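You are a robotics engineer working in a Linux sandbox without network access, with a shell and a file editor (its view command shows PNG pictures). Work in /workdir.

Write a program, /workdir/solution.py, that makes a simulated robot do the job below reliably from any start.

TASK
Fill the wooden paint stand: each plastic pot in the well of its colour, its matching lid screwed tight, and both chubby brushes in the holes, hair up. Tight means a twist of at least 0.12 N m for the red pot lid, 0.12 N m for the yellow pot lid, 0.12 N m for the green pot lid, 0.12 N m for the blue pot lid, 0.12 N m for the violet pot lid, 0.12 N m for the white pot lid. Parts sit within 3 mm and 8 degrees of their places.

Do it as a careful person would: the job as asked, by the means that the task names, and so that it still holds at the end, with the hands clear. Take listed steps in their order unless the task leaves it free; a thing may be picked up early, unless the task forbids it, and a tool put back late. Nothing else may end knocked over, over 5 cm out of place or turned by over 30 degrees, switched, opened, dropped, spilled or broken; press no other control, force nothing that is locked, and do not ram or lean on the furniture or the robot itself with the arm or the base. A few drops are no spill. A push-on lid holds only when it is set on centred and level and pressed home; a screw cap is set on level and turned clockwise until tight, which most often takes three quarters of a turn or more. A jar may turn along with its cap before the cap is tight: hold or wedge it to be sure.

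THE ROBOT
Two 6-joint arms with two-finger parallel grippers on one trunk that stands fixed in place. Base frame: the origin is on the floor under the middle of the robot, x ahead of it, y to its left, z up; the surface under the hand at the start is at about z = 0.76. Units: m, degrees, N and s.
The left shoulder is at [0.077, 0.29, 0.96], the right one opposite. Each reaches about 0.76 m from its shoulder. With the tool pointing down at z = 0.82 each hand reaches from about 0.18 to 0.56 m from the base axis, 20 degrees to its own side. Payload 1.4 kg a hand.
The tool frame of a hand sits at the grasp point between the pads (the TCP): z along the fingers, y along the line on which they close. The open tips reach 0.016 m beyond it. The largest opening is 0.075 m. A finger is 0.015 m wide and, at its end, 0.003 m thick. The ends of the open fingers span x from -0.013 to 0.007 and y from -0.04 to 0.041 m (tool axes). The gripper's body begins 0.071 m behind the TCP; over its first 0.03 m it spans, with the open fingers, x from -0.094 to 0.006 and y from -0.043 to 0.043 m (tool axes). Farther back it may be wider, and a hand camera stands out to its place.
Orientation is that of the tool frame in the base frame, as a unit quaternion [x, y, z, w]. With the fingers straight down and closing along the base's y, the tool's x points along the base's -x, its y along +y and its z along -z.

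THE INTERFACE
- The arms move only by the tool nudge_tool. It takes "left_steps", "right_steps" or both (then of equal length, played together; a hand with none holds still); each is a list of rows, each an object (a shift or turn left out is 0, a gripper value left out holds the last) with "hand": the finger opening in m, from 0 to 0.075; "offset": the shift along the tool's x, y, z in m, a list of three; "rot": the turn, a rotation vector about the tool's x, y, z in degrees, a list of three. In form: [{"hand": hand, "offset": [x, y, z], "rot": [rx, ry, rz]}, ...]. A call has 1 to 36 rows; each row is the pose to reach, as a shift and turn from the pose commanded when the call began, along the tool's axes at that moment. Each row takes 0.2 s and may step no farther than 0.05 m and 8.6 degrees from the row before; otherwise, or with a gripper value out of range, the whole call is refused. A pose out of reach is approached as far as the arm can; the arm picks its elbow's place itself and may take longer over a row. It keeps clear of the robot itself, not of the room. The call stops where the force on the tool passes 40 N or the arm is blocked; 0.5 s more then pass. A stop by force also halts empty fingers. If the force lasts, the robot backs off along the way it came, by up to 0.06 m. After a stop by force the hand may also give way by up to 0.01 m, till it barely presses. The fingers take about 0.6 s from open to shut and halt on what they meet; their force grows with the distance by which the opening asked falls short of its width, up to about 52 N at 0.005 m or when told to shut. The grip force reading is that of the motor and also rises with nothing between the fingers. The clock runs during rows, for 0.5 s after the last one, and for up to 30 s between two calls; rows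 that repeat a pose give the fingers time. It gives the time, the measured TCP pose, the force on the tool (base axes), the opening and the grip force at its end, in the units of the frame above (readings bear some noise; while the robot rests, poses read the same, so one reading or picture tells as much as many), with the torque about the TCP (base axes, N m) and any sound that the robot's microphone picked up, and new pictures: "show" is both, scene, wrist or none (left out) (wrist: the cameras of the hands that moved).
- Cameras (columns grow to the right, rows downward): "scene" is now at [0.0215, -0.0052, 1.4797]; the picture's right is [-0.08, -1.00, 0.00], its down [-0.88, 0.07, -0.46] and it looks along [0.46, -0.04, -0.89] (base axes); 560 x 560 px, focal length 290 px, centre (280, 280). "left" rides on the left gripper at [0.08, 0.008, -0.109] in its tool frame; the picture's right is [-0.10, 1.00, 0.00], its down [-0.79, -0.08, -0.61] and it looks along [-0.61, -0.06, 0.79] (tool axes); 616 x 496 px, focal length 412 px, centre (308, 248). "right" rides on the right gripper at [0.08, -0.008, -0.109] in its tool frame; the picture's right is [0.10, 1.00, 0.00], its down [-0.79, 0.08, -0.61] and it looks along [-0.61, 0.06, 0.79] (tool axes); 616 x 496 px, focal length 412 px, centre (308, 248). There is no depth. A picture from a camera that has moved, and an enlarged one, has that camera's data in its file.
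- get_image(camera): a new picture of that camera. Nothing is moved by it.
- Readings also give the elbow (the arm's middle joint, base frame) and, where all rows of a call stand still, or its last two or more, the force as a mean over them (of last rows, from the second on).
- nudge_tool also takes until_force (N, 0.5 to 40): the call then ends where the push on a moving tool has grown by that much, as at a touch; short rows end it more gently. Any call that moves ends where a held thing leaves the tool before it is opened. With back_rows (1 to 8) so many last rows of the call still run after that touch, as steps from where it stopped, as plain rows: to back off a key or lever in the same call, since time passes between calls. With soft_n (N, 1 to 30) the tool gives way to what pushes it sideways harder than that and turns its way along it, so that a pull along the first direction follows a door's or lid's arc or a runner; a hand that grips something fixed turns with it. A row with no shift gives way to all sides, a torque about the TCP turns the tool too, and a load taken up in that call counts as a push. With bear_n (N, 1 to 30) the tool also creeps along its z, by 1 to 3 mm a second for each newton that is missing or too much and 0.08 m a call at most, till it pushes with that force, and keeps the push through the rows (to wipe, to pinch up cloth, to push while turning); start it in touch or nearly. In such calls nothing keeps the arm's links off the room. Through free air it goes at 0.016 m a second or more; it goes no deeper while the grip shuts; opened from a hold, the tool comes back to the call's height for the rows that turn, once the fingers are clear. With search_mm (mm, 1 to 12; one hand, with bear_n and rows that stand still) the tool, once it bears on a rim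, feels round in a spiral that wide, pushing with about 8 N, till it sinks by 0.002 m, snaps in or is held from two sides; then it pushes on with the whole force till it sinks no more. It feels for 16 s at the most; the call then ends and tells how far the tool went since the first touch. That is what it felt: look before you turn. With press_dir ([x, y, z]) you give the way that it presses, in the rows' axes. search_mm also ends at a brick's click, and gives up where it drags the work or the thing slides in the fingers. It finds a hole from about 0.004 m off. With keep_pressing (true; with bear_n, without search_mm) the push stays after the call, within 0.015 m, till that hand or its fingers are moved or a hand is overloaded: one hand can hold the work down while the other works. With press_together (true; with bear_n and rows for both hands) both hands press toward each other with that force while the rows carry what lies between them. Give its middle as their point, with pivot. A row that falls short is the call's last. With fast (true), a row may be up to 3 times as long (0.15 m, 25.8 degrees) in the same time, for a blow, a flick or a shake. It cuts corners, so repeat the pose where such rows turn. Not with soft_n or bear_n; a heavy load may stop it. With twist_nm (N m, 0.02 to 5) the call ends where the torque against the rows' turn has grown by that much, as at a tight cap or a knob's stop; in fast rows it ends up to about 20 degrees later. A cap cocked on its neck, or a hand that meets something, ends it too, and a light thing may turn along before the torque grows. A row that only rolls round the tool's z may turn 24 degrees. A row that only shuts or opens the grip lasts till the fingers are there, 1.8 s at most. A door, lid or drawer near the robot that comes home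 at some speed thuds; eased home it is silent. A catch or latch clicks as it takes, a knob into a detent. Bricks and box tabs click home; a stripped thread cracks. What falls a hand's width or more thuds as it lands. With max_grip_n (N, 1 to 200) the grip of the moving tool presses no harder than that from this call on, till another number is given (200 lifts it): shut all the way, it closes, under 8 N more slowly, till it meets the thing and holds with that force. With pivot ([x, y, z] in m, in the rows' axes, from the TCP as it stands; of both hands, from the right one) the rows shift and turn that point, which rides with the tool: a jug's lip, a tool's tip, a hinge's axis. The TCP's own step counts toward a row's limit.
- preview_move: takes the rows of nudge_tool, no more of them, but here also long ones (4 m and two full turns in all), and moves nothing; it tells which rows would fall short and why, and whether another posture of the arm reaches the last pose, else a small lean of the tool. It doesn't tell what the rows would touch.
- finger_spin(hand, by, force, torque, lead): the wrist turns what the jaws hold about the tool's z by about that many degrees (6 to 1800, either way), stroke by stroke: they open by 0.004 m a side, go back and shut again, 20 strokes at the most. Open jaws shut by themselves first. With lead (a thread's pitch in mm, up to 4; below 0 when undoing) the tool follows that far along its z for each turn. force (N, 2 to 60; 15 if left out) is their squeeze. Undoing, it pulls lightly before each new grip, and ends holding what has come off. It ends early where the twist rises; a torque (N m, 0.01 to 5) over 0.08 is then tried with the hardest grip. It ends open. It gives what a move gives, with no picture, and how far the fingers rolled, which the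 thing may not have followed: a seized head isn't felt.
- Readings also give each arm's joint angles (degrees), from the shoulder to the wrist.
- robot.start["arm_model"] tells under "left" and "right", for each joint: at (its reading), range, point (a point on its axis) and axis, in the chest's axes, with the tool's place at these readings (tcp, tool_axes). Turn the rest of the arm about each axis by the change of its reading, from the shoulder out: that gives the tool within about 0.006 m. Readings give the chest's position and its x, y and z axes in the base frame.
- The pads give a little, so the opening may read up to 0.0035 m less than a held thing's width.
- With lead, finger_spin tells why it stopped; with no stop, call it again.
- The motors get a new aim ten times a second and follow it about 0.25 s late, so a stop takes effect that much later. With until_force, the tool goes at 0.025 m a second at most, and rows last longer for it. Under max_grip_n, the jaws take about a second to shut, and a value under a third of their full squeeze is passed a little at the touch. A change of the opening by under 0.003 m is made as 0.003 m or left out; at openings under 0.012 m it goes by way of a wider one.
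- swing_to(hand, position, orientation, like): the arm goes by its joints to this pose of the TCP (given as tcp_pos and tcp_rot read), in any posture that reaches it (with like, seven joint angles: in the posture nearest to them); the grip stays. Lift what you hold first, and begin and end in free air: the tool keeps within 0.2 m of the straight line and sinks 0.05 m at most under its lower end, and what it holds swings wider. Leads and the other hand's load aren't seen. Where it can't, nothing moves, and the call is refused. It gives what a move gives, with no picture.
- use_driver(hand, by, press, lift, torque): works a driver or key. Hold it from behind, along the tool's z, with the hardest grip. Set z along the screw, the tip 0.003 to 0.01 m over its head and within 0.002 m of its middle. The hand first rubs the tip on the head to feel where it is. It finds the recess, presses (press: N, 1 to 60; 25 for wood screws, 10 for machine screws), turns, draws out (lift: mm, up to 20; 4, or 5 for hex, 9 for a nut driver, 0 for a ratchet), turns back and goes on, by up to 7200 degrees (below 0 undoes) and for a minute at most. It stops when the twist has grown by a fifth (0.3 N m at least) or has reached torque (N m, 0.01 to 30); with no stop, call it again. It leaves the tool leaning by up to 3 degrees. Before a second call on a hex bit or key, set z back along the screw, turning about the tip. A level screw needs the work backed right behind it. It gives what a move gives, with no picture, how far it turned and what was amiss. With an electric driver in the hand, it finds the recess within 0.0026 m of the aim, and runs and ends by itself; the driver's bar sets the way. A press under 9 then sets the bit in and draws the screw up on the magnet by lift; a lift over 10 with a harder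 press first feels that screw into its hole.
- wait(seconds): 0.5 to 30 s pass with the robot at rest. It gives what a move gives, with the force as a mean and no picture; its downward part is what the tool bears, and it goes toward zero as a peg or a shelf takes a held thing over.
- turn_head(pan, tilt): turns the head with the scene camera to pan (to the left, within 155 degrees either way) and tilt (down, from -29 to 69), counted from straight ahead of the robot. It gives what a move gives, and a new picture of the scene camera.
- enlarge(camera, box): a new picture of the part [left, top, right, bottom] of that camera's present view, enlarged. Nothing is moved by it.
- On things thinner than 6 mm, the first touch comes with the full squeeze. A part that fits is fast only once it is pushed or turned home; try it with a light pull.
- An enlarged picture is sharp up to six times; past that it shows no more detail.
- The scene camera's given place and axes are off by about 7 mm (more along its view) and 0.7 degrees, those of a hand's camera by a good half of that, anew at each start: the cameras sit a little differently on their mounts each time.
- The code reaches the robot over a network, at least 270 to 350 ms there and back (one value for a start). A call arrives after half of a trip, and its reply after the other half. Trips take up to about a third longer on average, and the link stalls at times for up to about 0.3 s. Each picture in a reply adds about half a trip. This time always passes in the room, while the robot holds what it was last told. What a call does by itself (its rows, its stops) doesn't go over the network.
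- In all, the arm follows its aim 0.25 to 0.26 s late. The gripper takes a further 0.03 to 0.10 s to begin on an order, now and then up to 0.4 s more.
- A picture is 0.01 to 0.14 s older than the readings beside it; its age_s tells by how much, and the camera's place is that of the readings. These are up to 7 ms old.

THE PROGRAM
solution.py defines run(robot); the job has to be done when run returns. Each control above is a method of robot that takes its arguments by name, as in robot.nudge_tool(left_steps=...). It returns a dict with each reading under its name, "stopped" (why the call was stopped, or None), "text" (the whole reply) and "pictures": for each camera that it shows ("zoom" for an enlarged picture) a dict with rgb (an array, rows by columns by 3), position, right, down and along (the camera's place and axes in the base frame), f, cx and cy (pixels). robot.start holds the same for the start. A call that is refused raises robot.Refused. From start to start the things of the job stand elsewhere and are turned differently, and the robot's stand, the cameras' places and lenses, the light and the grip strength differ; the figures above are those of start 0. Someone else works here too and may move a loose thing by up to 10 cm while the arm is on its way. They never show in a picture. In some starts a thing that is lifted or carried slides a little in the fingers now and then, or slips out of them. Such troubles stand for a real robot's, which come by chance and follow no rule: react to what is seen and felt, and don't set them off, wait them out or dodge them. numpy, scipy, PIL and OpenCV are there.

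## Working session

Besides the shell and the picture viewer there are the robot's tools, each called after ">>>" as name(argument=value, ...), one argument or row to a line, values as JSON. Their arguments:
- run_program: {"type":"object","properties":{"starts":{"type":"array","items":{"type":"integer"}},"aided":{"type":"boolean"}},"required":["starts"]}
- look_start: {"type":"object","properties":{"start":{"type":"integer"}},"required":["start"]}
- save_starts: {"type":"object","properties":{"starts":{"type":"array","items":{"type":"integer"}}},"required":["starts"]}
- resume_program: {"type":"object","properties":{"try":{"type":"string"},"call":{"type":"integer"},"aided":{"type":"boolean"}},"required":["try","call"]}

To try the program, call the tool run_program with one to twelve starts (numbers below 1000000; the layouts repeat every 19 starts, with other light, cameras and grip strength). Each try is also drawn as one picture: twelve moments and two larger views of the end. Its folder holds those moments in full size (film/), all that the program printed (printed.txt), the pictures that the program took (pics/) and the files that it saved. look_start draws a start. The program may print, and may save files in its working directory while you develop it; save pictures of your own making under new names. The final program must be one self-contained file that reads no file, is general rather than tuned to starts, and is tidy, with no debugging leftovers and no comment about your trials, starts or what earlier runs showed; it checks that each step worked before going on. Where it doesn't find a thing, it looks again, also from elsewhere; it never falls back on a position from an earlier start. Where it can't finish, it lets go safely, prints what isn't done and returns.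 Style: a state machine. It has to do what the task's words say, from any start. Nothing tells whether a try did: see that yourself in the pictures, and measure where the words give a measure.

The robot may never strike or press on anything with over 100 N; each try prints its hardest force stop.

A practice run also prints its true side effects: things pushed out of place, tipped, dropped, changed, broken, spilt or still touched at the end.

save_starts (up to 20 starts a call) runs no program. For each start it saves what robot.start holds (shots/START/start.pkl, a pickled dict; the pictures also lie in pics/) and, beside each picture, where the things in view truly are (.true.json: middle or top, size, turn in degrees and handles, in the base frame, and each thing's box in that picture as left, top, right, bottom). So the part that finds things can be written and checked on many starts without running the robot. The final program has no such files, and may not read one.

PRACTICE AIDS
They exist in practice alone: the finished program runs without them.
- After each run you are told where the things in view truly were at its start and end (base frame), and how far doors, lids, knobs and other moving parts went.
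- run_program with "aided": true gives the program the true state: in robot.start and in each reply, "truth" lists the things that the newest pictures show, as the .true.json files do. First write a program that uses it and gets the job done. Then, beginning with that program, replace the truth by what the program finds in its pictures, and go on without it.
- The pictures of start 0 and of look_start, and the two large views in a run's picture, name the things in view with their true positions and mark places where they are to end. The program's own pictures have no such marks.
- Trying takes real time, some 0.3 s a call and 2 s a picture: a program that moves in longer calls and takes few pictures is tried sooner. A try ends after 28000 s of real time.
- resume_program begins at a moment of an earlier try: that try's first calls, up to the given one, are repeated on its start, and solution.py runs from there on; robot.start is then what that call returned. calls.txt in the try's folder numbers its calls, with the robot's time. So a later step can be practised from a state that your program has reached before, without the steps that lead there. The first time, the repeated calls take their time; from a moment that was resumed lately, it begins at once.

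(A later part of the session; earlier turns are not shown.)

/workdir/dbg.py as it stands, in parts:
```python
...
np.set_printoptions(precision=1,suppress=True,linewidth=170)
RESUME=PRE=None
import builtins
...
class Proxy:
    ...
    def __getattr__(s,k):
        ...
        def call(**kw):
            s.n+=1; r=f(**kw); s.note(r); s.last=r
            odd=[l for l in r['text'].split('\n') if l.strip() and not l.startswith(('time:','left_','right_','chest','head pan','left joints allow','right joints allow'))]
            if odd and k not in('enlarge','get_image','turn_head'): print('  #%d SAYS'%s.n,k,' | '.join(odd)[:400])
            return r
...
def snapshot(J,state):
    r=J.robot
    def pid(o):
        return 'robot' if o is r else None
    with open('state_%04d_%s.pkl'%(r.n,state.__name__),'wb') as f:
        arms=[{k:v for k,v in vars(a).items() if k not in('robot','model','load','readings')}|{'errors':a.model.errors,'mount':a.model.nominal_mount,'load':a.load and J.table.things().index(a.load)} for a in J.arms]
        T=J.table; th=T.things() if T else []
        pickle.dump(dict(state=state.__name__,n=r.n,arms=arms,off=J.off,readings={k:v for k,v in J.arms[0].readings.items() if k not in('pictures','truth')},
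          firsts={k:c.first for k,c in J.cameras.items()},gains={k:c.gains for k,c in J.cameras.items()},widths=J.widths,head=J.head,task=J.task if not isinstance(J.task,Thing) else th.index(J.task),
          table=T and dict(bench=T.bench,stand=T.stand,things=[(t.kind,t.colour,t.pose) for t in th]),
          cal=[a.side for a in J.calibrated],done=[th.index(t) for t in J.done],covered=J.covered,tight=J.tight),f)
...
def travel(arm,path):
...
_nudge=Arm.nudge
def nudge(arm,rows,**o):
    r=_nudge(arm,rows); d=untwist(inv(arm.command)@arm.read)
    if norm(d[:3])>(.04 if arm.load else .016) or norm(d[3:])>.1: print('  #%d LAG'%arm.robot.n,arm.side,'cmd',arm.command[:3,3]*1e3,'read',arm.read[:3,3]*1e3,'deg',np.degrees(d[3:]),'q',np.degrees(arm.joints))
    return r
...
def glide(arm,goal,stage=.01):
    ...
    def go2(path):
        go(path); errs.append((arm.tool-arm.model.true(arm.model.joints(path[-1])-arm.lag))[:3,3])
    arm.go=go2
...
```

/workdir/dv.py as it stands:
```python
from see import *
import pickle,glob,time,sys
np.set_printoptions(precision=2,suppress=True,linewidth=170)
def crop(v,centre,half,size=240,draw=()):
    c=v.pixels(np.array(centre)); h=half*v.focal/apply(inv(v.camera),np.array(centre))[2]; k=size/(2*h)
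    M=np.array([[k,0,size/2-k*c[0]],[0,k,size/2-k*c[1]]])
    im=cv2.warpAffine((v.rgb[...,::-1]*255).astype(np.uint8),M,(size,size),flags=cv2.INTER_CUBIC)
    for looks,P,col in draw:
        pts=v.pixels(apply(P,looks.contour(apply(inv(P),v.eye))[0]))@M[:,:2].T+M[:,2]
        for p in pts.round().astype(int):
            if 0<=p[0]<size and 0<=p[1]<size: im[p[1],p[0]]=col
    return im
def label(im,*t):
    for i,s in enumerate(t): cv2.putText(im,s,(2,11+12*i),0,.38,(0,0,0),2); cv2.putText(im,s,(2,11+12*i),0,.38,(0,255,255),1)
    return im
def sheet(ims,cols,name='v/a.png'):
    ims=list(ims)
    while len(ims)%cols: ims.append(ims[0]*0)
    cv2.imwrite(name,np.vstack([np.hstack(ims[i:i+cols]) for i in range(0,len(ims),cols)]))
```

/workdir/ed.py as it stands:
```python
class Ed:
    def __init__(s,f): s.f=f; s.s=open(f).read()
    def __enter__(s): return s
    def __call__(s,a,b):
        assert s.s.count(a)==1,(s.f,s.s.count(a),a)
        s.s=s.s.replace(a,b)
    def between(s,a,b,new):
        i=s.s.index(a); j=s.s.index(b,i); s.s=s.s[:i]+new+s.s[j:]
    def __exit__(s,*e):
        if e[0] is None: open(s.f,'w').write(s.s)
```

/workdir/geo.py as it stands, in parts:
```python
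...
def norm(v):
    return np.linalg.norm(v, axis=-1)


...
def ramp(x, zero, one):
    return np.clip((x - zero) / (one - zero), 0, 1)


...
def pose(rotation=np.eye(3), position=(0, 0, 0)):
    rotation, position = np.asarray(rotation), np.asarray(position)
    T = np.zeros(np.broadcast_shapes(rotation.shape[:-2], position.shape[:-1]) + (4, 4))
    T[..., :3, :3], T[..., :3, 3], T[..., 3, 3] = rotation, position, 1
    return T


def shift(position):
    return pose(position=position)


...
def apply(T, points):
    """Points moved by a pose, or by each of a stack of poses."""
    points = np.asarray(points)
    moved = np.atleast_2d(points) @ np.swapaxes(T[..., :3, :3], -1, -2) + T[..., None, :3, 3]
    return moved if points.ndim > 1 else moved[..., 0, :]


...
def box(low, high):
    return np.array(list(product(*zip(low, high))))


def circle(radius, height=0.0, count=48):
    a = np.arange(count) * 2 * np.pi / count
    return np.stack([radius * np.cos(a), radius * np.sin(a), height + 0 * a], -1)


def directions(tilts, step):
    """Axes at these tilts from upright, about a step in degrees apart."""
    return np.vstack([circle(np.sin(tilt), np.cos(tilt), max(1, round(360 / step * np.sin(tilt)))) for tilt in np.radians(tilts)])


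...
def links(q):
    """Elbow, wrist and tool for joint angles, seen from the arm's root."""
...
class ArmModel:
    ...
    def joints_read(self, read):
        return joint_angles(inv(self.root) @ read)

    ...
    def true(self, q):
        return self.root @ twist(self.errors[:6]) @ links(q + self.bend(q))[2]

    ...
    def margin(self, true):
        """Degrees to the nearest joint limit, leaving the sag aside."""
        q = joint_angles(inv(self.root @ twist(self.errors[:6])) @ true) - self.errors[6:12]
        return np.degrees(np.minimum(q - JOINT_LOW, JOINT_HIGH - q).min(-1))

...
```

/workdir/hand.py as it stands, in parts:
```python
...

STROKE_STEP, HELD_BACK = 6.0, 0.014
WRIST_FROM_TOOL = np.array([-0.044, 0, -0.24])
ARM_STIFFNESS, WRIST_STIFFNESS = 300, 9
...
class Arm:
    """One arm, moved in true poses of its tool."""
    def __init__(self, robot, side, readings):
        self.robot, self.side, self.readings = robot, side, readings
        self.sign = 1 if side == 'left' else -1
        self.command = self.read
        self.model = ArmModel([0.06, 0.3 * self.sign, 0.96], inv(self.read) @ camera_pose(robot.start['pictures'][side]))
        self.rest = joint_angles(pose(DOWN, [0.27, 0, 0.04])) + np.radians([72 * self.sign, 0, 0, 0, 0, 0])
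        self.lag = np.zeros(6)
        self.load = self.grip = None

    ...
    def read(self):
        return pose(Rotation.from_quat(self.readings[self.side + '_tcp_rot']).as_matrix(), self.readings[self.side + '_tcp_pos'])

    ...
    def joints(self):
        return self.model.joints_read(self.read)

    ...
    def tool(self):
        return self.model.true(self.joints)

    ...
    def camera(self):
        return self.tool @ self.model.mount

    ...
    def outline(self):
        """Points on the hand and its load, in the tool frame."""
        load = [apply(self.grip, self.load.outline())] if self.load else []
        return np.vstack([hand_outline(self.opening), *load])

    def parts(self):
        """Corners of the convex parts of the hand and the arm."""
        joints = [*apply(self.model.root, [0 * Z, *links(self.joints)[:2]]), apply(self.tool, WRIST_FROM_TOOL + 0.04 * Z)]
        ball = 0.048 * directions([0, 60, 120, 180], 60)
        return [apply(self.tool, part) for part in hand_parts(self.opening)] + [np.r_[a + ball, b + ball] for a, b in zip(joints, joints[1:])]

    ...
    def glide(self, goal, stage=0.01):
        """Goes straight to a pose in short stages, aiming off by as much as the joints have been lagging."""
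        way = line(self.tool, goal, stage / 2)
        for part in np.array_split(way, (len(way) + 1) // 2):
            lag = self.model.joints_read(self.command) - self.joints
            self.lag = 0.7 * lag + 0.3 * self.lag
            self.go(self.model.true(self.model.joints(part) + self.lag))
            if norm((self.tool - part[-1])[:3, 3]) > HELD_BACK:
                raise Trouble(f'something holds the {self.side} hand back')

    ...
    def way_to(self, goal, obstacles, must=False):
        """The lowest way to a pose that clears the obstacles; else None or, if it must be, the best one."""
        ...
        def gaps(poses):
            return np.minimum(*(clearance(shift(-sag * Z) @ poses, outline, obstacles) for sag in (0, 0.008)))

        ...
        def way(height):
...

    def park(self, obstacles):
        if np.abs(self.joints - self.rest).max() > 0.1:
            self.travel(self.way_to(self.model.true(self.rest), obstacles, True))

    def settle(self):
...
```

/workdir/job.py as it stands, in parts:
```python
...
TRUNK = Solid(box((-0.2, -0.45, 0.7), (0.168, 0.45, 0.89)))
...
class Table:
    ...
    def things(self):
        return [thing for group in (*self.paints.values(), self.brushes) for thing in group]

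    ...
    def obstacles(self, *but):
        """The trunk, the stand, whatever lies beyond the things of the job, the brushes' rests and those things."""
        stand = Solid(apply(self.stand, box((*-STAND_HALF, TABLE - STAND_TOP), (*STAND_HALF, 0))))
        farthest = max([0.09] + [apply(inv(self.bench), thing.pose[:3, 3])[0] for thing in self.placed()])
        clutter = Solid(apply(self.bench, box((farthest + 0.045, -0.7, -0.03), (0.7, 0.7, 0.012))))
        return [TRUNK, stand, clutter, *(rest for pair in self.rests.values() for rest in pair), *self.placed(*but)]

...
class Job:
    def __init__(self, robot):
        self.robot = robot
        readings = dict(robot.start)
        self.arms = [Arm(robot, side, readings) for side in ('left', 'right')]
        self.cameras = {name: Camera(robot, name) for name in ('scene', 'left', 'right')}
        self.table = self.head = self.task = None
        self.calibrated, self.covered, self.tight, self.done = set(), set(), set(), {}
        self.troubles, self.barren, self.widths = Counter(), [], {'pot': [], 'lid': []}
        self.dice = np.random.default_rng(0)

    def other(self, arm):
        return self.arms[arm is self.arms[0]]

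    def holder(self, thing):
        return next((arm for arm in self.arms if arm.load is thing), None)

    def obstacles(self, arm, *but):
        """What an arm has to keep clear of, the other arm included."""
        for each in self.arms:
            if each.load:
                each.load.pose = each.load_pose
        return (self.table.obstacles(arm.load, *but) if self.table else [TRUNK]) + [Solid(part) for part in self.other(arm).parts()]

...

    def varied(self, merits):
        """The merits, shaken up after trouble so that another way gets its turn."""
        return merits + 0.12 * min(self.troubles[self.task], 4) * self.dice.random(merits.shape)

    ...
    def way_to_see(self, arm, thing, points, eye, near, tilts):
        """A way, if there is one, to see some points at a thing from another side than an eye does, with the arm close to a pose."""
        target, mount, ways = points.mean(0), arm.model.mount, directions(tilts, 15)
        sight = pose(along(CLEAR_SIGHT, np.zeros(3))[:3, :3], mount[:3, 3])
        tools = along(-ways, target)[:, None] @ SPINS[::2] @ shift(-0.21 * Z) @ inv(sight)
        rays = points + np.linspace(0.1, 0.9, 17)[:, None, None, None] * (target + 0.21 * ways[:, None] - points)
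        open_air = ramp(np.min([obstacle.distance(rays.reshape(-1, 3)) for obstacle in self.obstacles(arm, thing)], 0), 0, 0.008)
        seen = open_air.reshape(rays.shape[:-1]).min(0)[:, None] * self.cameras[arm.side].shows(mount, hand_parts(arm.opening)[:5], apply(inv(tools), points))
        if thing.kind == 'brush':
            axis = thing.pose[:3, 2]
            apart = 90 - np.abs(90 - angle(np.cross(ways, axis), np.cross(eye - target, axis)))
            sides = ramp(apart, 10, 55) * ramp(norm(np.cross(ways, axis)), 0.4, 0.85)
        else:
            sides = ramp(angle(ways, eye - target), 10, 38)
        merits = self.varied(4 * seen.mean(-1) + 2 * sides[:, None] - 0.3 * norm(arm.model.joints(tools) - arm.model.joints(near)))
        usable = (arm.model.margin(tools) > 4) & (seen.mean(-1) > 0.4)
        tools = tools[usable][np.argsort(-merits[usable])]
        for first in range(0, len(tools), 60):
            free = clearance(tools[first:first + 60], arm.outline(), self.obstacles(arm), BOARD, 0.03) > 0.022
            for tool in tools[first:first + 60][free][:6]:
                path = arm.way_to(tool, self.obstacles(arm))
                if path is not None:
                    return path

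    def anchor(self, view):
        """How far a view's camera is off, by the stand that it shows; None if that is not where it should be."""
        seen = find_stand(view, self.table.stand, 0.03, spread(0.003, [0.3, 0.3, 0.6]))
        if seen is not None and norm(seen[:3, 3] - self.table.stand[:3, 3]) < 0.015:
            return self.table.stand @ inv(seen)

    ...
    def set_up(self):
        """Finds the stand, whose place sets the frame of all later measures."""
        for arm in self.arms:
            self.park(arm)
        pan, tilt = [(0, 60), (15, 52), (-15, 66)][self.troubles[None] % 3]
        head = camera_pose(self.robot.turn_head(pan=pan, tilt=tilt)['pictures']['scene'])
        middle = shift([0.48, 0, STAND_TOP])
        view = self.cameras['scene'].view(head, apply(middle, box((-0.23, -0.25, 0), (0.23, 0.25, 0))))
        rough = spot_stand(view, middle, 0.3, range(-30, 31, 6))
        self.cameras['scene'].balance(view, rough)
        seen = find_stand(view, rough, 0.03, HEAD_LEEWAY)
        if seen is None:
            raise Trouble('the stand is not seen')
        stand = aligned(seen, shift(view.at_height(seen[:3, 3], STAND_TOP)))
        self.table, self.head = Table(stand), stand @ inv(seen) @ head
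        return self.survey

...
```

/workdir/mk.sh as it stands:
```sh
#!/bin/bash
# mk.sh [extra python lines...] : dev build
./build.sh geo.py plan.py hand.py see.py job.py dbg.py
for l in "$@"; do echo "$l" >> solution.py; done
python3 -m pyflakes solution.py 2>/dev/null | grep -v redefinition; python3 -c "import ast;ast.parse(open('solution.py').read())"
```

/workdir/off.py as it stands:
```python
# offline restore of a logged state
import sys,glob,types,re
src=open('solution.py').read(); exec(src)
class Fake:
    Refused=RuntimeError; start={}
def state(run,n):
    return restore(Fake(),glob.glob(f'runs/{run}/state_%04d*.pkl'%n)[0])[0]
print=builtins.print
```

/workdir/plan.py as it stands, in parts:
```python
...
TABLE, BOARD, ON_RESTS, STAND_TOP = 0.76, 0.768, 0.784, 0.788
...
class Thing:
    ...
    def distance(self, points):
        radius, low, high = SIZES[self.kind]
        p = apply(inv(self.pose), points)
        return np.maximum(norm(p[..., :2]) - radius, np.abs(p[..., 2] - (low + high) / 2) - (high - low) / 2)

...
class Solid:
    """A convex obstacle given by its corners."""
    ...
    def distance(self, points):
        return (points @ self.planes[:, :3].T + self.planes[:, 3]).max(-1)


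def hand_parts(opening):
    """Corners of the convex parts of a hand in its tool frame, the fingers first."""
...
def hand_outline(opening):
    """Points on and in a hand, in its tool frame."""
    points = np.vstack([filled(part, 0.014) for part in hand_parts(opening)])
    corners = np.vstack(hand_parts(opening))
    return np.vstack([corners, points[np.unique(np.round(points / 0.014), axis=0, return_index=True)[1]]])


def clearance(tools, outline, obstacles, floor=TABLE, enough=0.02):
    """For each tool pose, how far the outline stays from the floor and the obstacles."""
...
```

View /workdir/runs/051_start112/film.png

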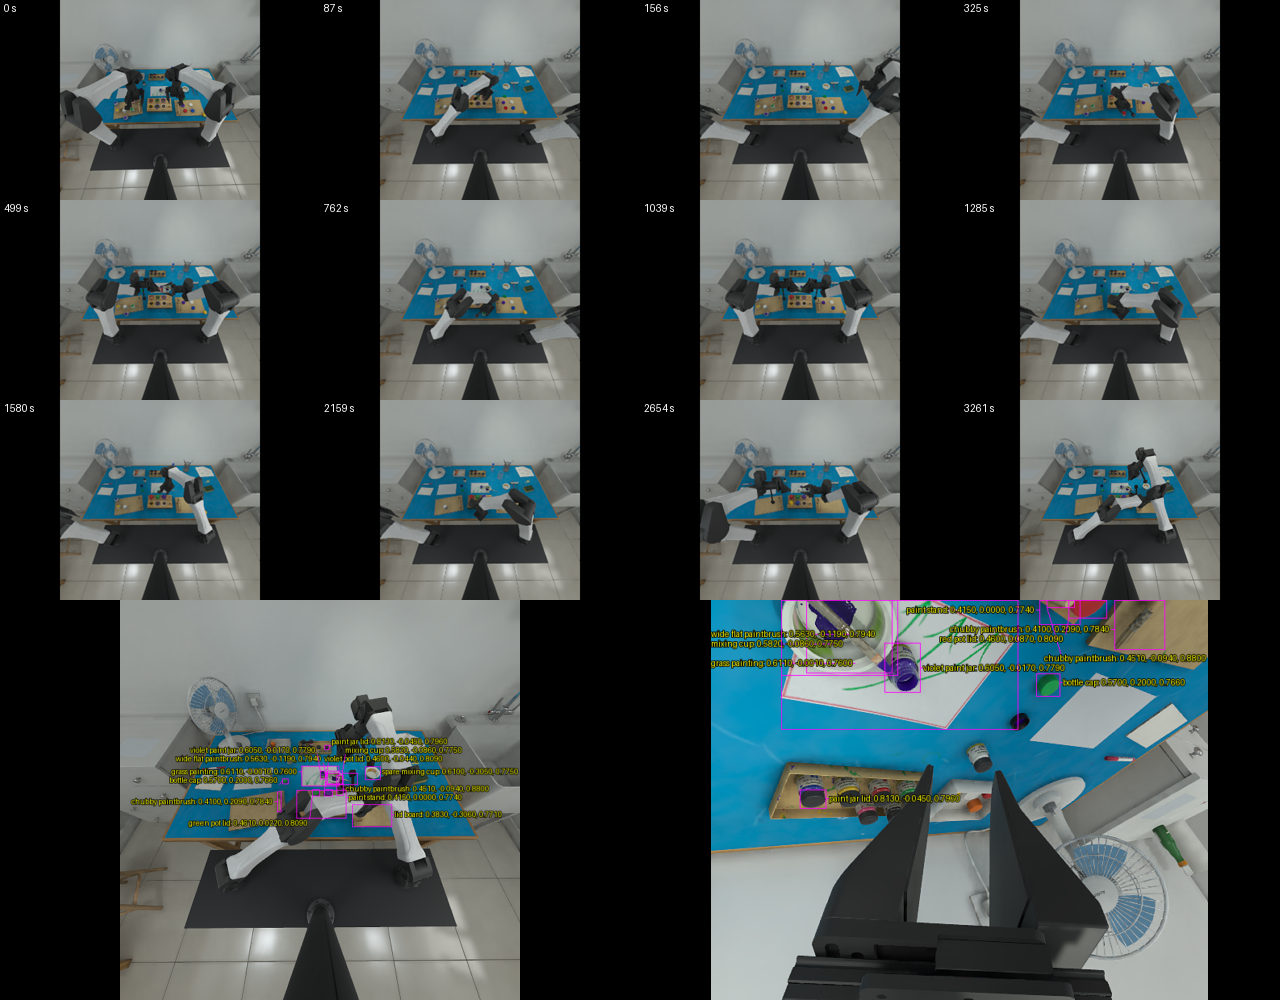

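```bash
cd /workdir && python3 rv.py 051_start118 518-546 && cp v/a.png v/b.png; grep -h "INSERT.* lid" runs/04[6-9]_*/log.txt runs/051_*/log.txt | sed -e 's/\[/ /;s/\]/ /' | awk '$6=="True"{print $9}' | sort -n | awk '{a[NR]=$1} END{print NR, a[1],a[2],a[3],a[int(NR*.05)],a[int(NR/2)],a[int(NR*.95)],a[NR-5],a[NR-4],a[NR-3],a[NR-2],a[NR-1],a[NR]}'; grep -H -A1 "MISS" runs/051_*/log.txt | grep "INSERT" | cut -c6-170; sed -n 531,547p runs/051_start118/calls.txt
```

```text
213 -18.7 -2.5 -2.3 -2.2 -1.2 -0.4 -0. -0. 0.3 2.5 2.7 2.9
051_start113/log.txt-  #720 INSERT right yellow lid False [-2.6 -3.3 21.1] tilt 0.4 grip [-0.8 -0.2 10.8] lean -2/0.2 w 35.5 lands 6 beside [-2.9 -2.9]
051_start113/log.txt-  #736 INSERT right yellow lid False [-0.7 -6.4 20.4] tilt 0.6 grip [-0.6 -0.2 10.3] lean -4/0.1 w 35.5 lands 1 beside [ 0.4 -5.4]
051_start113/log.txt-  #904 INSERT left yellow jar True [-4.3 -3.4  2.9] tilt 1.2 grip [-4.8  0.4 21.7] lean 27/-0.1 w 35.5 lands 2 beside [ 4.2 -0.3]
051_start113/log.txt-  #1090 INSERT right blue jar False [ 5.7  0.  32.2] tilt 0.9 grip [-0.8 -0.2 28.1] lean 1/0.1 w 35.7 lands 8 beside [-2.2 -3.8]
051_start113/log.txt-  #1474 INSERT right chubby brush False [ 1.3 -2.6 34.9] tilt 0.9 grip [-25.4   1.   39.3] lean 37/0.0 w 10.3 lands 6 beside [ 3.2 -2.7]
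051_start114/log.txt-  #114 INSERT right red lid False [-2.5 -6.9 21.7] tilt 1.0 grip [-0.5 -0.2 13.9] lean -2/0.1 w 35.8 lands 6 beside [-3.6 -2.9]
051_start115/log.txt-  #237 INSERT left red jar True [-1.4 -3.2 -2.1] tilt 0.8 grip [ 6.   0.3 23.6] lean -22/0.3 w 35.7 lands 9 beside [-1.2 -5.7]
051_start115/log.txt-  #305 INSERT right green lid False [ 2.5  4.  46.6] tilt 17.4 grip [ 0.5 -0.2  9.3] lean 28/-0.1 w 35.6 lands 5 beside [-2.3  5.1]
051_start115/log.txt-  #523 INSERT right violet lid False [-4.4  1.  19.7] tilt 0.7 grip [-1.1 -0.2 10.4] lean 0/0.6 w 35.6 lands 6 beside [1.  4.2]
051_start115/log.txt-  #668 INSERT right violet jar True [ 0.  -1.7 -1.9] tilt 1.4 grip [-1.3 -0.2 29.1] lean 1/0.2 w 35.7 lands 5 beside [ 3.5 -2.8]
051_start115/log.txt-  #1278 INSERT right white jar False [-8.   4.1 27.1] tilt 0.9 grip [ 0.4 -0.2 27.9] lean 3/0.1 w 35.7 lands 8 beside [-5.4 -2.1]
051_start116/log.txt-  #444 INSERT left green jar True [-2.7 -1.  -3.3] tilt 1.0 grip [ 1.3  0.  23.6] lean -14/-0.4 w 35.7 lands 9 beside [-1.2 -5.1]
051_start116/log.txt-  #860 INSERT left yellow jar False [ 3.8 -1.7 29.1] tilt 0.6 grip [-0.6 -0.  23.2] lean 1/-0.6 w 35.7 lands 10 beside [2.7 3.4]
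051_start116/log.txt-  #1063 INSERT right blue jar False [ 7.9 -4.3 26.4] tilt 0.9 grip [-0.5  0.1 27.6] lean 2/-0.3 w 35.3 lands 7 beside [-5.1 -3.1]
051_start116/log.txt-  #1079 INSERT right blue jar True [ 0.6 -1.  -2.4] tilt 1.2 grip [-0.5  0.1 27.6] lean 2/-0.2 w 35.3 lands 2 beside [-1.9  3.5]
051_start116/log.txt-  #1343 INSERT right chubby brush False [ 3.7 -5.2 35. ] tilt 0.5 grip [-16.7   1.6  29.9] lean 23/0.3 w 11.0 lands 9 beside [4.6 1.7]
051_start117/log.txt-  #272 INSERT left red jar False [ 3.3 -2.5 24.9] tilt 0.3 grip [-0.6 -0.  23. ] lean 1/-0.0 w 35.6 lands 11 beside [-1.3  5.4]
051_start117/log.txt-  #533 INSERT left green jar True [ 0.6  0.1 -1.7] tilt 1.0 grip [-0.  -0.2 23.6] lean 0/0.8 w 35.9 lands 10 beside [3.1 3.3]
051_start117/log.txt-  #1019 INSERT right blue lid False [ 4.8 -4.6 19.7] tilt 0.8 grip [-1.4 -0.  11. ] lean 9/1.2 w 35.9 lands 7 beside [ 5.7 -1.8]
051_start117/log.txt-  #1035 INSERT right blue lid False [ 1.   1.  22.5] tilt 0.9 grip [-1.4  0.  10.9] lean 9/1.6 w 35.9 lands 1 beside [4.6 1.4]
051_start117/log.txt-  #1548 INSERT right chubby brush True [-1.1 -0.7 -0.6] tilt 2.5 grip [43.8 -1.7 10.9] lean -84/-0.1 w 10.1 lands 5 beside [-4.3  2.8]
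051_start118/log.txt-  #529 INSERT right violet lid True [-3.   3.2  2.7] tilt 0.6 grip [-0.3  0.7 12.7] lean -2/0.1 w 35.5 lands 6 beside [-4.4 -1.1]
051_start119/log.txt-  #516 INSERT right green jar False [ 1.7 -5.4 26.4] tilt 0.7 grip [ 0.2 -0.1 28.5] lean 3/1.5 w 35.7 lands 6 beside [ 4.1 -1.2]
051_start119/log.txt-  #1131 INSERT right blue lid False [-5.7 -2.4 20.5] tilt 0.6 grip [-1.3  0.2 11.5] lean -1/0.1 w 35.7 lands 6 beside [-4.2  1. ]
051_start119/log.txt-  #1632 INSERT right white jar False [-2.4  4.5 29.2] tilt 0.2 grip [-3.4  0.2 28.1] lean 0/0.4 w 35.7 lands 7 beside [-2.7  4.5]
051_start120/log.txt-  #399 INSERT right green lid False [ 2.9  0.2 19.4] tilt 0.7 grip [-0.2 -0.  11.7] lean -1/-0.6 w 35.8 lands 8 beside [-1.7 -3.8]
051_start120/log.txt-  #787 INSERT right violet jar False [ 4.   0.  29.3] tilt 0.4 grip [ 6.5  0.1 23.4] lean -33/-0.2 w 35.9 lands 11 beside [3.9 1.9]
051_start120/log.txt-  #1703 INSERT right chubby brush False [-5.1  0.2 36. ] tilt 1.2 grip [-18.8   0.6  42.9] lean 31/0.5 w 10.2 lands 8 beside [ 0.7 -5. ]
051_start121/log.txt-  #116 INSERT right red lid False [ 0.6 -7.5 20.4] tilt 0.6 grip [-0.9  0.1 11.8] lean 12/0.2 w 36.0 lands 6 beside [-4.5 -0.1]
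051_start121/log.txt-  #331 INSERT right red jar True [-2.1 -0.8 -1.5] tilt 1.3 grip [ 1.4  0.1 27.1] lean 1/0.7 w 35.4 lands 7 beside [-0.7 -5.4]
051_start122/log.txt-  #894 INSERT right yellow jar False [-6.2  1.7 26. ] tilt 0.5 grip [ 3.5  0.  30.4] lean 1/-0.2 w 35.6 lands 7 beside [-4.8 -2.3]
051_start122/log.txt-  #1439 INSERT left chubby brush False [ 4.4  4.  38.3] tilt 0.5 grip [ 0.7 -1.8  4.7] lean 45/-0.0 w 10.4 lands 6 beside [-3.2  3.1]
051_start122/log.txt-  #1490 INSERT left chubby brush True [-3.   2.   1.3] tilt 1.1 grip [ 2.7 -1.   6.2] lean 45/-0.5 w 10.7 lands 3 beside [-3.2 -2.9]
051_start123/log.txt-  #114 INSERT right red lid False [-1.6 -7.1 20.6] tilt 0.8 grip [-2.7 -0.5 10.5] lean -0/1.6 w 35.7 lands 6 beside [-4.8 -1.2]
051_start123/log.txt-  #269 INSERT left red jar True [-1.  -3.2 -2.4] tilt 0.8 grip [ 3.9  0.2 24.1] lean -22/-1.4 w 35.5 lands 9 beside [ 4.2 -2.4]
531 1115.7 s nudge_tool
532 1117.1 s nudge_tool
533 1123.0 s nudge_tool
534 1128.7 s nudge_tool
535 1130.1 s nudge_tool
536 1131.5 s wait
537 1131.9 s enlarge
538 1133.7 s nudge_tool
539 1134.9 s nudge_tool
540 1136.2 s nudge_tool
541 1137.5 s nudge_tool
542 1138.8 s nudge_tool
543 1140.1 s nudge_tool
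544 1141.3 s nudge_tool
545 1142.8 s nudge_tool
546 1145.0 s nudge_tool
```

View /workdir/v/b.png

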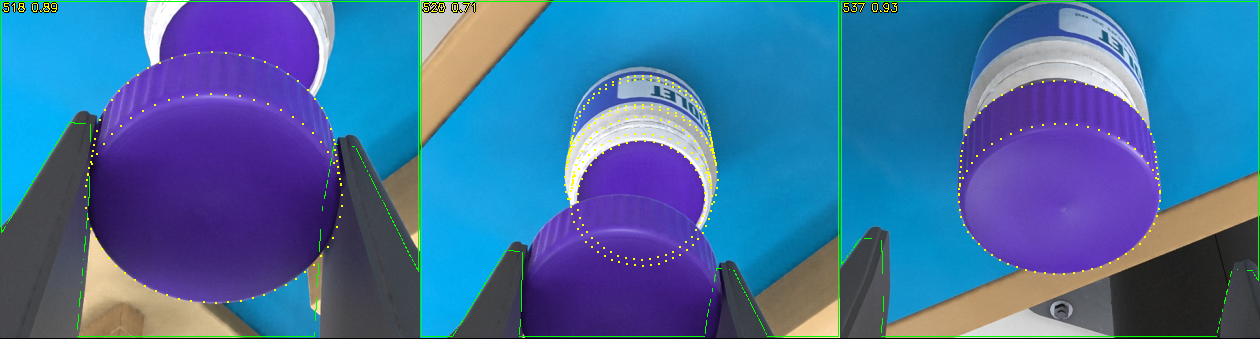

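```bash
cd /workdir && cat > t50.py <<'E'
exec(open('off.py').read())
def limb_points(arm):
    j=[*apply(arm.model.root,[0*Z,*links(arm.joints)[:2]]),apply(arm.tool,WRIST_FROM_TOOL+0.04*Z)]
    return [np.linspace(a,b,15) for a,b in zip(j,j[1:])]
for run,n in (('051_start120',1725),('051_start120',1742),('051_start112',1888),('051_start112',1889),('051_start112',1891),('049_start105',1509),('051_start123',1395)):
    J=state(run,n); print(run,n)
    for a in J.arms:
        o=[Solid(p) for p in J.other(a).parts()]
        print('  ',a.side,'q',np.degrees(a.joints),'tool',a.tool[:3,3]*1e3,'hand gap',np.array([s.distance(apply(a.tool,hand_outline(a.opening))).min() for s in o])*1e3)
        for nm,p in zip(('upper','fore','wrist'),limb_points(a)):
            d=np.array([s.distance(p).min() for s in o]); print('      ',nm,'to part',d.argmin(),'%.0f'%(d.min()*1e3),'trunk %.0f'%(TRUNK.distance(p).min()*1e3))
E
python3 t50.py
```

```text
051_start120 1725
   left q [-60.5  56.6  38.1  37.5 -44.2  66.5] tool [ 489.6 -143.8 1013. ] hand gap [44.  34.5 34.2 19.7 12.2 26.2 18.1 23.  58.8 25.7 43.2]
       upper to part 8 346 trunk 70
       fore to part 8 124 trunk 215
       wrist to part 8 90 trunk 215
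   right q [  2.7  40.7  74.1  56.7 -32.9 103.8] tool [ 535.7 -147.5  927.4] hand gap [ 16.8  16.8  17.7  22.5  43.4  70.9  78.7  78.7 364.2 146.7 127.6]
       upper to part 5 93 trunk 70
       fore to part 2 44 trunk 243
       wrist to part 4 67 trunk 331
051_start120 1742
   left q [-60.6  57.2  37.5  38.1 -44.6  66.6] tool [ 489.2 -143.6 1010.3] hand gap [43.4 32.6 31.9 17.6 10.1 23.5 19.9 23.7 59.2 27.9 42.9]
       upper to part 8 344 trunk 70
       fore to part 8 121 trunk 213
       wrist to part 9 88 trunk 213
   right q [  2.8  40.4  74.5  56.5 -32.7 104. ] tool [ 534.8 -146.7  927.3] hand gap [ 14.1  14.3  15.3  22.   44.6  67.4  76.8  76.8 361.6 145.6 125.4]
       upper to part 5 90 trunk 70
       fore to part 2 45 trunk 242
       wrist to part 4 66 trunk 330
051_start112 1888
   left q [-64.5  66.4  54.7  45.7 -54.8 101.6] tool [449.3 -99.1 849.1] hand gap [ 82.8  82.8  82.8  82.8  80.8  96.8  40.   33.1 103.5 109.3 162.4]
       upper to part 2 276 trunk 70
       fore to part 8 82 trunk 106
       wrist to part 8 87 trunk 105
   right q [ 16.5  53.9  28.   76.  -26.6  -4.9] tool [530.6 -89.6 981.4] hand gap [115.7 115.7 107.1 107.1 105.1 121.1  53.   25.5 295.6  86.   95.6]
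       upper to part 9 88 trunk 70
       fore to part 9 105 trunk 225
       wrist to part 7 188 trunk 340
051_start112 1889
   left q [-64.2  62.5  53.1  53.8 -54.1 102.3] tool [447.5 -92.2 885.7] hand gap [ 68.6  69.7  68.6  69.7  66.6  82.6  28.1  20.   76.5  80.5 134. ]
       upper to part 2 286 trunk 70
       fore to part 8 58 trunk 140
       wrist to part 8 58 trunk 106
   right q [ 16.4  53.4  28.   75.5 -26.8  -4.9] tool [532.8 -89.5 986.1] hand gap [ 98.8  98.8  81.5  85.3  79.5  95.5  33.   23.4 302.9  85.3  93.5]
       upper to part 9 70 trunk 70
       fore to part 9 77 trunk 227
       wrist to part 7 163 trunk 338
051_start112 1891
   left q [-64.3  62.6  53.   53.9 -54.1 102.2] tool [447.2 -92.5 885.4] hand gap [ 69.   70.1  69.   70.1  67.   83.   28.5  19.7  76.7  80.8 134.5]
       upper to part 2 286 trunk 70
       fore to part 8 58 trunk 140
       wrist to part 8 58 trunk 105
   right q [ 16.4  53.4  28.   75.5 -26.8  -4.9] tool [532.7 -89.7 986.4] hand gap [ 99.   99.   82.1  85.9  80.1  96.1  32.9  23.3 302.8  85.3  93.3]
       upper to part 9 70 trunk 70
       fore to part 9 77 trunk 227
       wrist to part 7 163 trunk 338
049_start105 1509
   left q [-35.3  32.8  96.   -4.7  48.2  26.9] tool [436.  -96.1 926. ] hand gap [ 51.1  25.4  51.1   8.5  10.5  25.5  55.1  89.6 327.6 102.3  83.6]
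       upper to part 2 139 trunk 70
       fore to part 3 73 trunk 198
       wrist to part 3 55 trunk 212
   right q [ 38.3  11.7 131.3   1.6   9.9 -57. ] tool [ 399.8 -119.1  853. ] hand gap [ 34.2  25.   36.   15.1  11.   43.   40.   58.9 242.1 105.7 109.3]
       upper to part 4 273 trunk 70
       fore to part 4 120 trunk 169
       wrist to part 4 104 trunk 134
051_start123 1395
   left q [-23.4  24.7 117.4  -3.3  49.4 -19.8] tool [388.    3.  890.9] hand gap [ 44.   44.   70.8  70.8 118.8 152.8 147.8 147.8 365.6 214.  194. ]
       upper to part 4 319 trunk 70
       fore to part 4 188 trunk 175
       wrist to part 0 187 trunk 193
   right q [ 39.9   7.  162.7 -62.5  -7.2  43. ] tool [323.1 -34.  886. ] hand gap [ 36.6  32.6  41.3  40.2  75.  109.  104.  104.  277.8 176.9 182.7]
       upper to part 4 302 trunk 70
       fore to part 4 224 trunk 102
       wrist to part 4 188 trunk 90
```

```bash
cd /workdir && cat > ed4.py <<'E'
from ed import Ed
import re
with Ed('hand.py') as e:
    e("""            if norm((self.tool - part[-1])[:3, 3]) > HELD_BACK:
""","""            due = self.model.true(self.model.joints_read(self.command) - self.lag)
            if norm((self.tool - due)[:3, 3]) > HELD_BACK:
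""")
    e("STROKE_STEP, HELD_BACK = 6.0, 0.014\n","STROKE_STEP, HELD_BACK, LINK_RADIUS = 6.0, 0.014, 0.06\n")
    e("self.load = self.grip = None","self.other = self.load = self.grip = None")
    e.between("    def parts(self):","    def nudge(",'''    def bones(self, joints):
        """Shoulder, elbow, wrist and the root of the hand for joint readings."""
        elbow, wrist, tool = links(joints)
        return self.model.root[:3, 3] + np.stack([0 * elbow, elbow, wrist, apply(tool, WRIST_FROM_TOOL + 0.04 * Z)], -2)

    def parts(self):
        """Corners of the convex parts of the hand and the arm."""
        bones, ball = self.bones(self.joints), 0.048 * directions([0, 60, 120, 180], 60)
        return [apply(self.tool, part) for part in hand_parts(self.opening)] + [np.r_[a + ball, b + ball] for a, b in zip(bones, bones[1:])]

    def room(self, tools, obstacles, floor=TABLE, enough=0.02):
        """For each tool pose, how far the hand and its load stay from some obstacles, and the links from the other arm."""
        bones = self.bones(self.model.joints(tools))
        points = np.linspace(bones[:, :-1], bones[:, 1:], 10)
        apart = np.min([Solid(part).distance(points) for part in self.other.parts()], (0, 1, 3)) - LINK_RADIUS
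        return np.minimum(clearance(tools, self.outline(), obstacles, floor, enough), apart)

''')
    e("return np.minimum(*(clearance(shift(-sag * Z) @ poses, outline, obstacles) for sag in (0, 0.008)))","return self.room(np.r_[poses, shift(-0.008 * Z) @ poses], obstacles).reshape(2, -1).min(0)")
    e("""    def park(self, obstacles):
        if np.abs(self.joints - self.rest).max() > 0.1:
            self.travel(self.way_to(self.model.true(self.rest), obstacles, True))
""","""    def way_to_rest(self, obstacles, must=False):
        return [] if np.abs(self.joints - self.rest).max() < 0.1 else self.way_to(self.model.true(self.rest), obstacles, must)

    def park(self, obstacles):
        path = self.way_to_rest(obstacles, True)
        if len(path):
            self.travel(path)
""")
with Ed('job.py') as e:
    e("""        self.arms = [Arm(robot, side, readings) for side in ('left', 'right')]
""","""        self.arms = left, right = [Arm(robot, side, readings) for side in ('left', 'right')]
        left.other, right.other = right, left
""")
    e.between("    def other(self, arm):","    def holder(","")
    e.s=re.sub(r"self\.other\((\w+)\)",r"\1.other",e.s)
    e("    def varied(",'''    def park_both(self):
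        """An empty hand goes first, unless only the other one has a free way."""
        for arm in sorted(self.arms, key=lambda arm: (arm.way_to_rest(self.obstacles(arm)) is None, arm.load is not None)):
            self.park(arm)

    def varied(''')
    assert e.s.count("        for arm in self.arms:\n            self.park(arm)\n")==3
    e.s=e.s.replace("        for arm in self.arms:\n            self.park(arm)\n","        self.park_both()\n")
    e.between("        usable = (arm.model.margin(tools) > 4)","    def anchor(",'''        usable = (arm.model.margin(tools) > 4) & (seen.mean(-1) > 0.4)
        tools, merits = tools[usable], merits[usable]
        for first in range(0, len(tools), 100):
            batch = np.argsort(-merits)[first:first + 100]
            room = arm.room(tools[batch], obstacles, BOARD, 0.04)
            best = np.argsort(-merits[batch] - 0.7 * ramp(room, 0.022, 0.04))
            for tool in tools[batch][best][room[best] > 0.022][:8]:
                path = arm.way_to(tool, obstacles)
                if path is not None:
                    return path

''')
    e("target, mount, ways = points.mean(0), arm.model.mount, directions(tilts, 15)","target, mount, ways, obstacles = points.mean(0), arm.model.mount, directions(tilts, 15), self.obstacles(arm)")
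    e("for obstacle in self.obstacles(arm, thing)], 0), 0, 0.008)","for obstacle in obstacles if obstacle is not thing], 0), 0, 0.008)")
    e("    def obstacles(self, arm, *but):","    def obstacles(self, arm):")
    e("self.table.obstacles(arm.load, *but) if self.table","self.table.obstacles(arm.load) if self.table")
with Ed('dbg.py') as e:
    e.s=re.sub(r"J\.other\((\w+)\)",r"\1.other",e.s)
    e("if k not in('robot','model','load','readings')}","if k not in('robot','model','load','readings','other')}")
    e("'load':a.load and J.table.things().index(a.load)}","'load':J.table.things().index(a.load) if a.load and a.load in J.table.things() else None}")
    e("errs.append((arm.tool-arm.model.true(arm.model.joints(path[-1])-arm.lag))[:3,3])","errs.append((arm.tool-arm.model.true(arm.model.joints_read(arm.command)-arm.lag))[:3,3])")
    e("""    r=_nudge(arm,rows); d=""","""    r=_nudge(arm,rows); F=np.array(arm.readings[arm.side+'_force'])
    if norm(F)>FORCE: print('  #%d FORCE'%arm.robot.n,arm.side,F,'q',np.degrees(arm.joints),'at',arm.tool[:3,3]*1e3)
    d=""")
    e("RESUME=PRE=None","RESUME=PRE=None; FORCE=24")
    e("if odd and k not in","odd=[l for l in odd if not l.startswith('stops so far')]\n            if odd and k not in")
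E
python3 ed4.py; grep -n "\.other" job.py | head -40; ./mk.sh; cat > t51.py <<'E'
exec(open('off.py').read())
import time
J=state('051_start112',1888)
for a in J.arms:
    t=time.time(); p=a.way_to_rest(J.obstacles(a)); print(a.side,None if p is None else (len(p),a.room(p,J.obstacles(a)).min()),time.time()-t)
J=state('051_start112',1889)
for a in J.arms:
    t=time.time(); p=a.way_to_rest(J.obstacles(a)); print(a.side,None if p is None else (len(p),a.room(p,J.obstacles(a)).min()),time.time()-t)
for run,n in (('051_start112',1888),('051_start120',1725),('049_start105',1509)):
    J=state(run,n); h=next(a for a in J.arms if a.load); v=h.other; b=h.load; J.obstacles(v)
    hole=b.pose[:3,3]*[1,1,0]+STAND_TOP*Z
    stand_end = apply(J.table.stand, box((-0.06, -0.115, 0.002), (0.06, -0.08, 0.002))[::2])
    pts=np.r_[apply(b.pose, np.linspace(-0.05, 0.03, 6)[:, None] * Z), hole + circle(0.025, 0.002, 4), stand_end]
    v.readings=dict(v.readings); R=v.model.read(v.rest); v.command=R; v.readings[v.side+'_tcp_pos']=R[:3,3]; v.readings[v.side+'_tcp_rot']=Rotation.from_matrix(R[:3,:3]).as_quat()
    eye=h.camera[:3,3]
    for k in range(2):
        t=time.time(); p=J.way_to_see(v,b,pts,eye,v.tool,(35,45,55,65))
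        print(run,v.side,None if p is None else ((p[-1]@v.model.mount)[:3,3]*1e3,v.room(p,J.obstacles(v),enough=.05)[[0,-1]]*1e3,v.room(p,J.obstacles(v)).min()*1e3),time.time()-t)
        R=v.model.read(v.model.joints(p[-1])); v.command=R; v.readings[v.side+'_tcp_pos']=R[:3,3]; v.readings[v.side+'_tcp_rot']=Rotation.from_matrix(R[:3,:3]).as_quat(); eye=v.camera[:3,3]
E
python3 t51.py
```

```text
96:        left.other, right.other = right, left
111:        return (self.table.obstacles(arm.load) if self.table else [TRUNK]) + [Solid(part) for part in arm.other.parts()]
139:        return self.view(arm.side, arm.camera, around, [arm.other], arm.parts()[:5])
227:        thing, helper, leeway = arm.load, arm.other, spread([0.002, 0.001, 0.002], [1, 5, 1])
352:        self.park(arm.other)
370:        taker, thing = giver.other, giver.load
419:        self.park(arm.other)
450:                self.meet(holder, prospects[holder.other])
453:                self.measure_load(holder.other)
617:                self.park(arm.other)
670:        self.park(arm.other)
693:        helper = arm.other
740:            if not self.find_held(self.views_of_brush(arm.other, brush, home, arm.camera[:3, 3]), arm, spread(0.003, 3)):
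747:            place, merit = find_home(self.views_of_brush(arm.other, brush, home, arm.camera[:3, 3]), brush, home)
759:            self.park(arm.other)
775:            elif thing and (arm.other.load is thing or thing not in self.table.things()):
left None 0.4770386219024658
right (26, np.float64(0.02)) 0.10950851440429688
left None 0.4615898132324219
right (26, np.float64(0.00924269670605854)) 0.11243987083435059
051_start112 right (array([ 545.5, -236.2,  929.2]), array([50. , 33.3]), np.float64(20.0)) 0.31655287742614746
051_start112 right (array([ 365.3, -270.1,  897.5]), array([33.3, 32.8]), np.float64(20.0)) 0.3088724613189697
051_start120 left (array([422.4,   2.3, 913.7]), array([50. , 41.8]), np.float64(20.0)) 0.3613131046295166
051_start120 left (array([ 364.5, -195.1,  913.6]), array([41.9, 39.4]), np.float64(20.0)) 0.3636608123779297
049_start105 right (array([ 281.5, -153.9,  945.3]), array([50. , 49.6]), np.float64(20.0)) 0.33408474922180176
049_start105 right (array([ 546.2, -239.9,  945.3]), array([49.6, 50. ]), np.float64(20.0)) 0.30177950859069824
```

```bash
cd /workdir && ls runs/051_start118/state_0531* && ./mk.sh "RESUME='/workdir/runs/051_start118/state_0531*.pkl'" "STOP=lambda J,n:n=='inspect_jar' or sum(J.troubles.values())>4" "FORCE=12"
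```

```text
runs/051_start118/state_0531_screw_lid.pkl
```

>>> resume_program(
  try="051_start118",
  call=531,
  aided=true,
)

```text
start 118: the program ran to its end; ended at 1588 s after 245 calls; force stops 0; side effects: none; picture: runs/052_start118/film.png
truly, at the start (base frame, m): red paint pot middle [0.355, 0.428, 0.778], turned 88.0 degrees; yellow paint pot middle [0.447, 0.48, 0.787], turned -113.0 degrees; green paint pot middle [0.488, 0.306, 0.787], turned 171.0 degrees; blue paint pot middle [0.554, 0.311, 0.787], turned -4.0 degrees; violet paint pot middle [0.509, 0.484, 0.787], turned 169.0 degrees; white paint pot middle [0.393, 0.332, 0.787], turned -170.0 degrees; chubby paintbrush middle [0.462, 0.261, 0.784], turned -97.0 degrees; chubby paintbrush middle [0.485, -0.138, 0.784], turned -93.0 degrees; red pot lid middle [0.394, -0.219, 0.774], turned -176.0 degrees; yellow pot lid middle [0.572, -0.391, 0.77], turned 62.0 degrees; green pot lid middle [0.385, -0.386, 0.771], turned 81.0 degrees; blue pot lid middle [0.46, -0.324, 0.774], turned -169.0 degrees; violet pot lid middle [0.476, -0.182, 0.774], turned -93.0 degrees; white pot lid middle [0.579, -0.269, 0.771], turned 169.0 degrees; paint pot board middle [0.476, 0.374, 0.771], turned -97.0 degrees; lid board middle [0.479, -0.249, 0.771], turned -93.0 degrees
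truly, at the end (base frame, m): red paint pot middle [0.561, 0.137, 0.794], turned 49.0 degrees; yellow paint pot middle [0.447, 0.48, 0.787], turned -113.0 degrees; green paint pot middle [0.56, 0.071, 0.794], turned 25.0 degrees; blue paint pot middle [0.554, 0.311, 0.787], turned -4.0 degrees; violet paint pot middle [0.56, 0.007, 0.794], turned -84.0 degrees; white paint pot middle [0.393, 0.332, 0.787], turned -170.0 degrees; chubby paintbrush middle [0.462, 0.261, 0.784], turned -97.0 degrees; chubby paintbrush middle [0.485, -0.138, 0.784], turned -93.0 degrees; red pot lid middle [0.561, 0.137, 0.809], turned -71.0 degrees; yellow pot lid middle [0.572, -0.391, 0.77], turned 62.0 degrees; green pot lid middle [0.56, 0.071, 0.809], turned -147.0 degrees; blue pot lid middle [0.46, -0.324, 0.774], turned -169.0 degrees; violet pot lid middle [0.56, 0.007, 0.809], turned 19.0 degrees; white pot lid middle [0.579, -0.269, 0.771], turned 169.0 degrees; paint pot board middle [0.476, 0.374, 0.771], turned -97.0 degrees
truly, parts that move: spare paint drawer slides from 0 (shut) to 320 (open) mm: 0 at the start, 0 to 0 on the way, 0 at the end; pen drawer slides from 0 (shut) to 320 (open) mm: 0 at the start, 0 to 0 on the way, 0 at the end
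trouble: the violet lid has not taken hold
END #776 t=1587 real=241 done 3 troubles 1
```

```bash
cd /workdir && cut -c1-190 runs/052_start118/log.txt | head -90
```

```text
#531 screw_lid violet t=1116 real=0
trouble: the violet lid has not taken hold
#553 recover violet t=1161 real=19
#553 survey violet t=1161 real=19
  INSPECT red jar 0.66 [-1.3 -0.1 -0.1] tilt 2.5
  INSPECT green jar 0.70 [-1.8 -0.7 -0.2] tilt 1.9
  lost []
#558 stage_pot violet t=1170 real=28
#558 put_aside violet t=1170 real=28
#567 survey violet t=1199 real=42
  INSPECT red jar 0.66 [-1.3 -0.2 -0.1] tilt 2.4
  INSPECT green jar 0.70 [-1.6 -0.8 -0.1] tilt 1.0
  lost []
#573 stage_pot violet t=1216 real=50
#573 set_lid violet t=1216 real=50
  #579 rest violet lid 1  [361.8  80.1 768.1] m0.79 err [-1.   0.9  2.1] tilt 0/0
  #582 rest violet lid 2  [362.6  78.7 766. ] m0.82 err [-0.2 -0.4  0. ] tilt 0/0
  #589 take left violet lid grip [ 0.3 -0.  12.2] lean 0/-0.0 w 35.5
  #592 held left violet lid 1  moved [0.9 0.3 0.4] 2.1 deg m0.91 err [-0.6 -0.1 -0.5] tilt 2/1
  #595 held left violet lid 1  moved [-0.  -0.   0.2] 0.6 deg m0.88 err [-2.  -0.9 -1.3] tilt 0/2
  #597 rest violet pot 1  [367.4 -20.5 779.9] m0.77 err [-1.4 -0.6  0.9] tilt 0/0
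  #615 INSERT left violet lid True [ 0.6  0.7 -1.8] tilt 0.5 grip [ 1.1  0.3 12.8] lean -1/0.1 w 35.5 lands 7 beside [0. 0.]
#617 screw_lid violet t=1292 real=83
  #664 held left violet jar 1  moved [-0.4  0.2 -0.6] 0.1 deg m0.84 err [-1.5 -0.6 -0.1] tilt 2/2
#664 tighten_lid violet t=1398 real=133
  #671 held left violet jar 1  moved [ 2.1  4.2 -3.4] 2.6 deg m0.71 err [ 0.4  1.2 -2.6] tilt 91/90
  #674 held left violet jar 2  moved [-0.4  7.6 -5. ] 0.9 deg m0.67 err [ 4.5  2.9 -3.7] tilt 90/90
  #681 take right violet jar grip [-0.6 -0.  15.1] lean 180/-0.0 w 34.3
  #681 met at [-61.2  -0.5 934.7] axis [-0.  1.  0.]
  twists True 40 6 14 6 8 10 16 15 14 22 22 29 24 28 63
  #728 held left violet jar 1  moved [-0.3  0.1  0.2] 0.8 deg m0.73 err [-1.4 -4.5  2. ] tilt 90/90
#728 seat_jar violet t=1496 real=191
  #732 held left violet jar 1  moved [ 0.2 -0.2 -0.2] 0.6 deg m0.72 err [-1.2 -0.7 -2.5] tilt 0/1
  #738 down left [363.6   2.6 779. ]
  #743 rest violet jar 1  [366.1   4.1 777.6] m0.74 err [ 0.3 -1.  -1.4] tilt 0/0
  #746 rest violet jar 2  [366.9   4.2 777.2] m0.69 err [ 1.1 -1.  -1.8] tilt 0/0
  #753 take left violet jar grip [ 8.4  0.  21.7] lean -30/-0.0 w 35.8
  #756 held left violet jar 1  moved [-1.1  0.2 -1.2] 3.2 deg m0.71 err [1.5 1.4 0.1] tilt 4/1
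  #759 held left violet jar 1  moved [-0.2 -0.   1. ] 3.4 deg m0.66 err [ 2.4  1.1 -1.4] tilt 3/3
  #761 anchor [-1.5 -1.7 -0.3] [-0.  -0.1 -0. ]
  #770 INSERT left violet jar True [ 1.  -1.7 -1.7] tilt 0.4 grip [ 7.1  0.2 21.5] lean -30/0.4 w 35.8 lands 9 beside [0. 0.]
  SEATED violet jar off [0.1 0.1 0. ] tilt 0
#773 inspect_jar violet t=1578 real=238
  INSPECT violet jar 0.73 [-1.2 -0.2 -0.1] tilt 1.4
not done: yellow
not done: blue
not done: white
not done: chubby brush
not done: chubby brush
glides 16 [2.3 3.9 5.4 5.7]
END #776 t=1587 real=241 done 3 troubles 1
```

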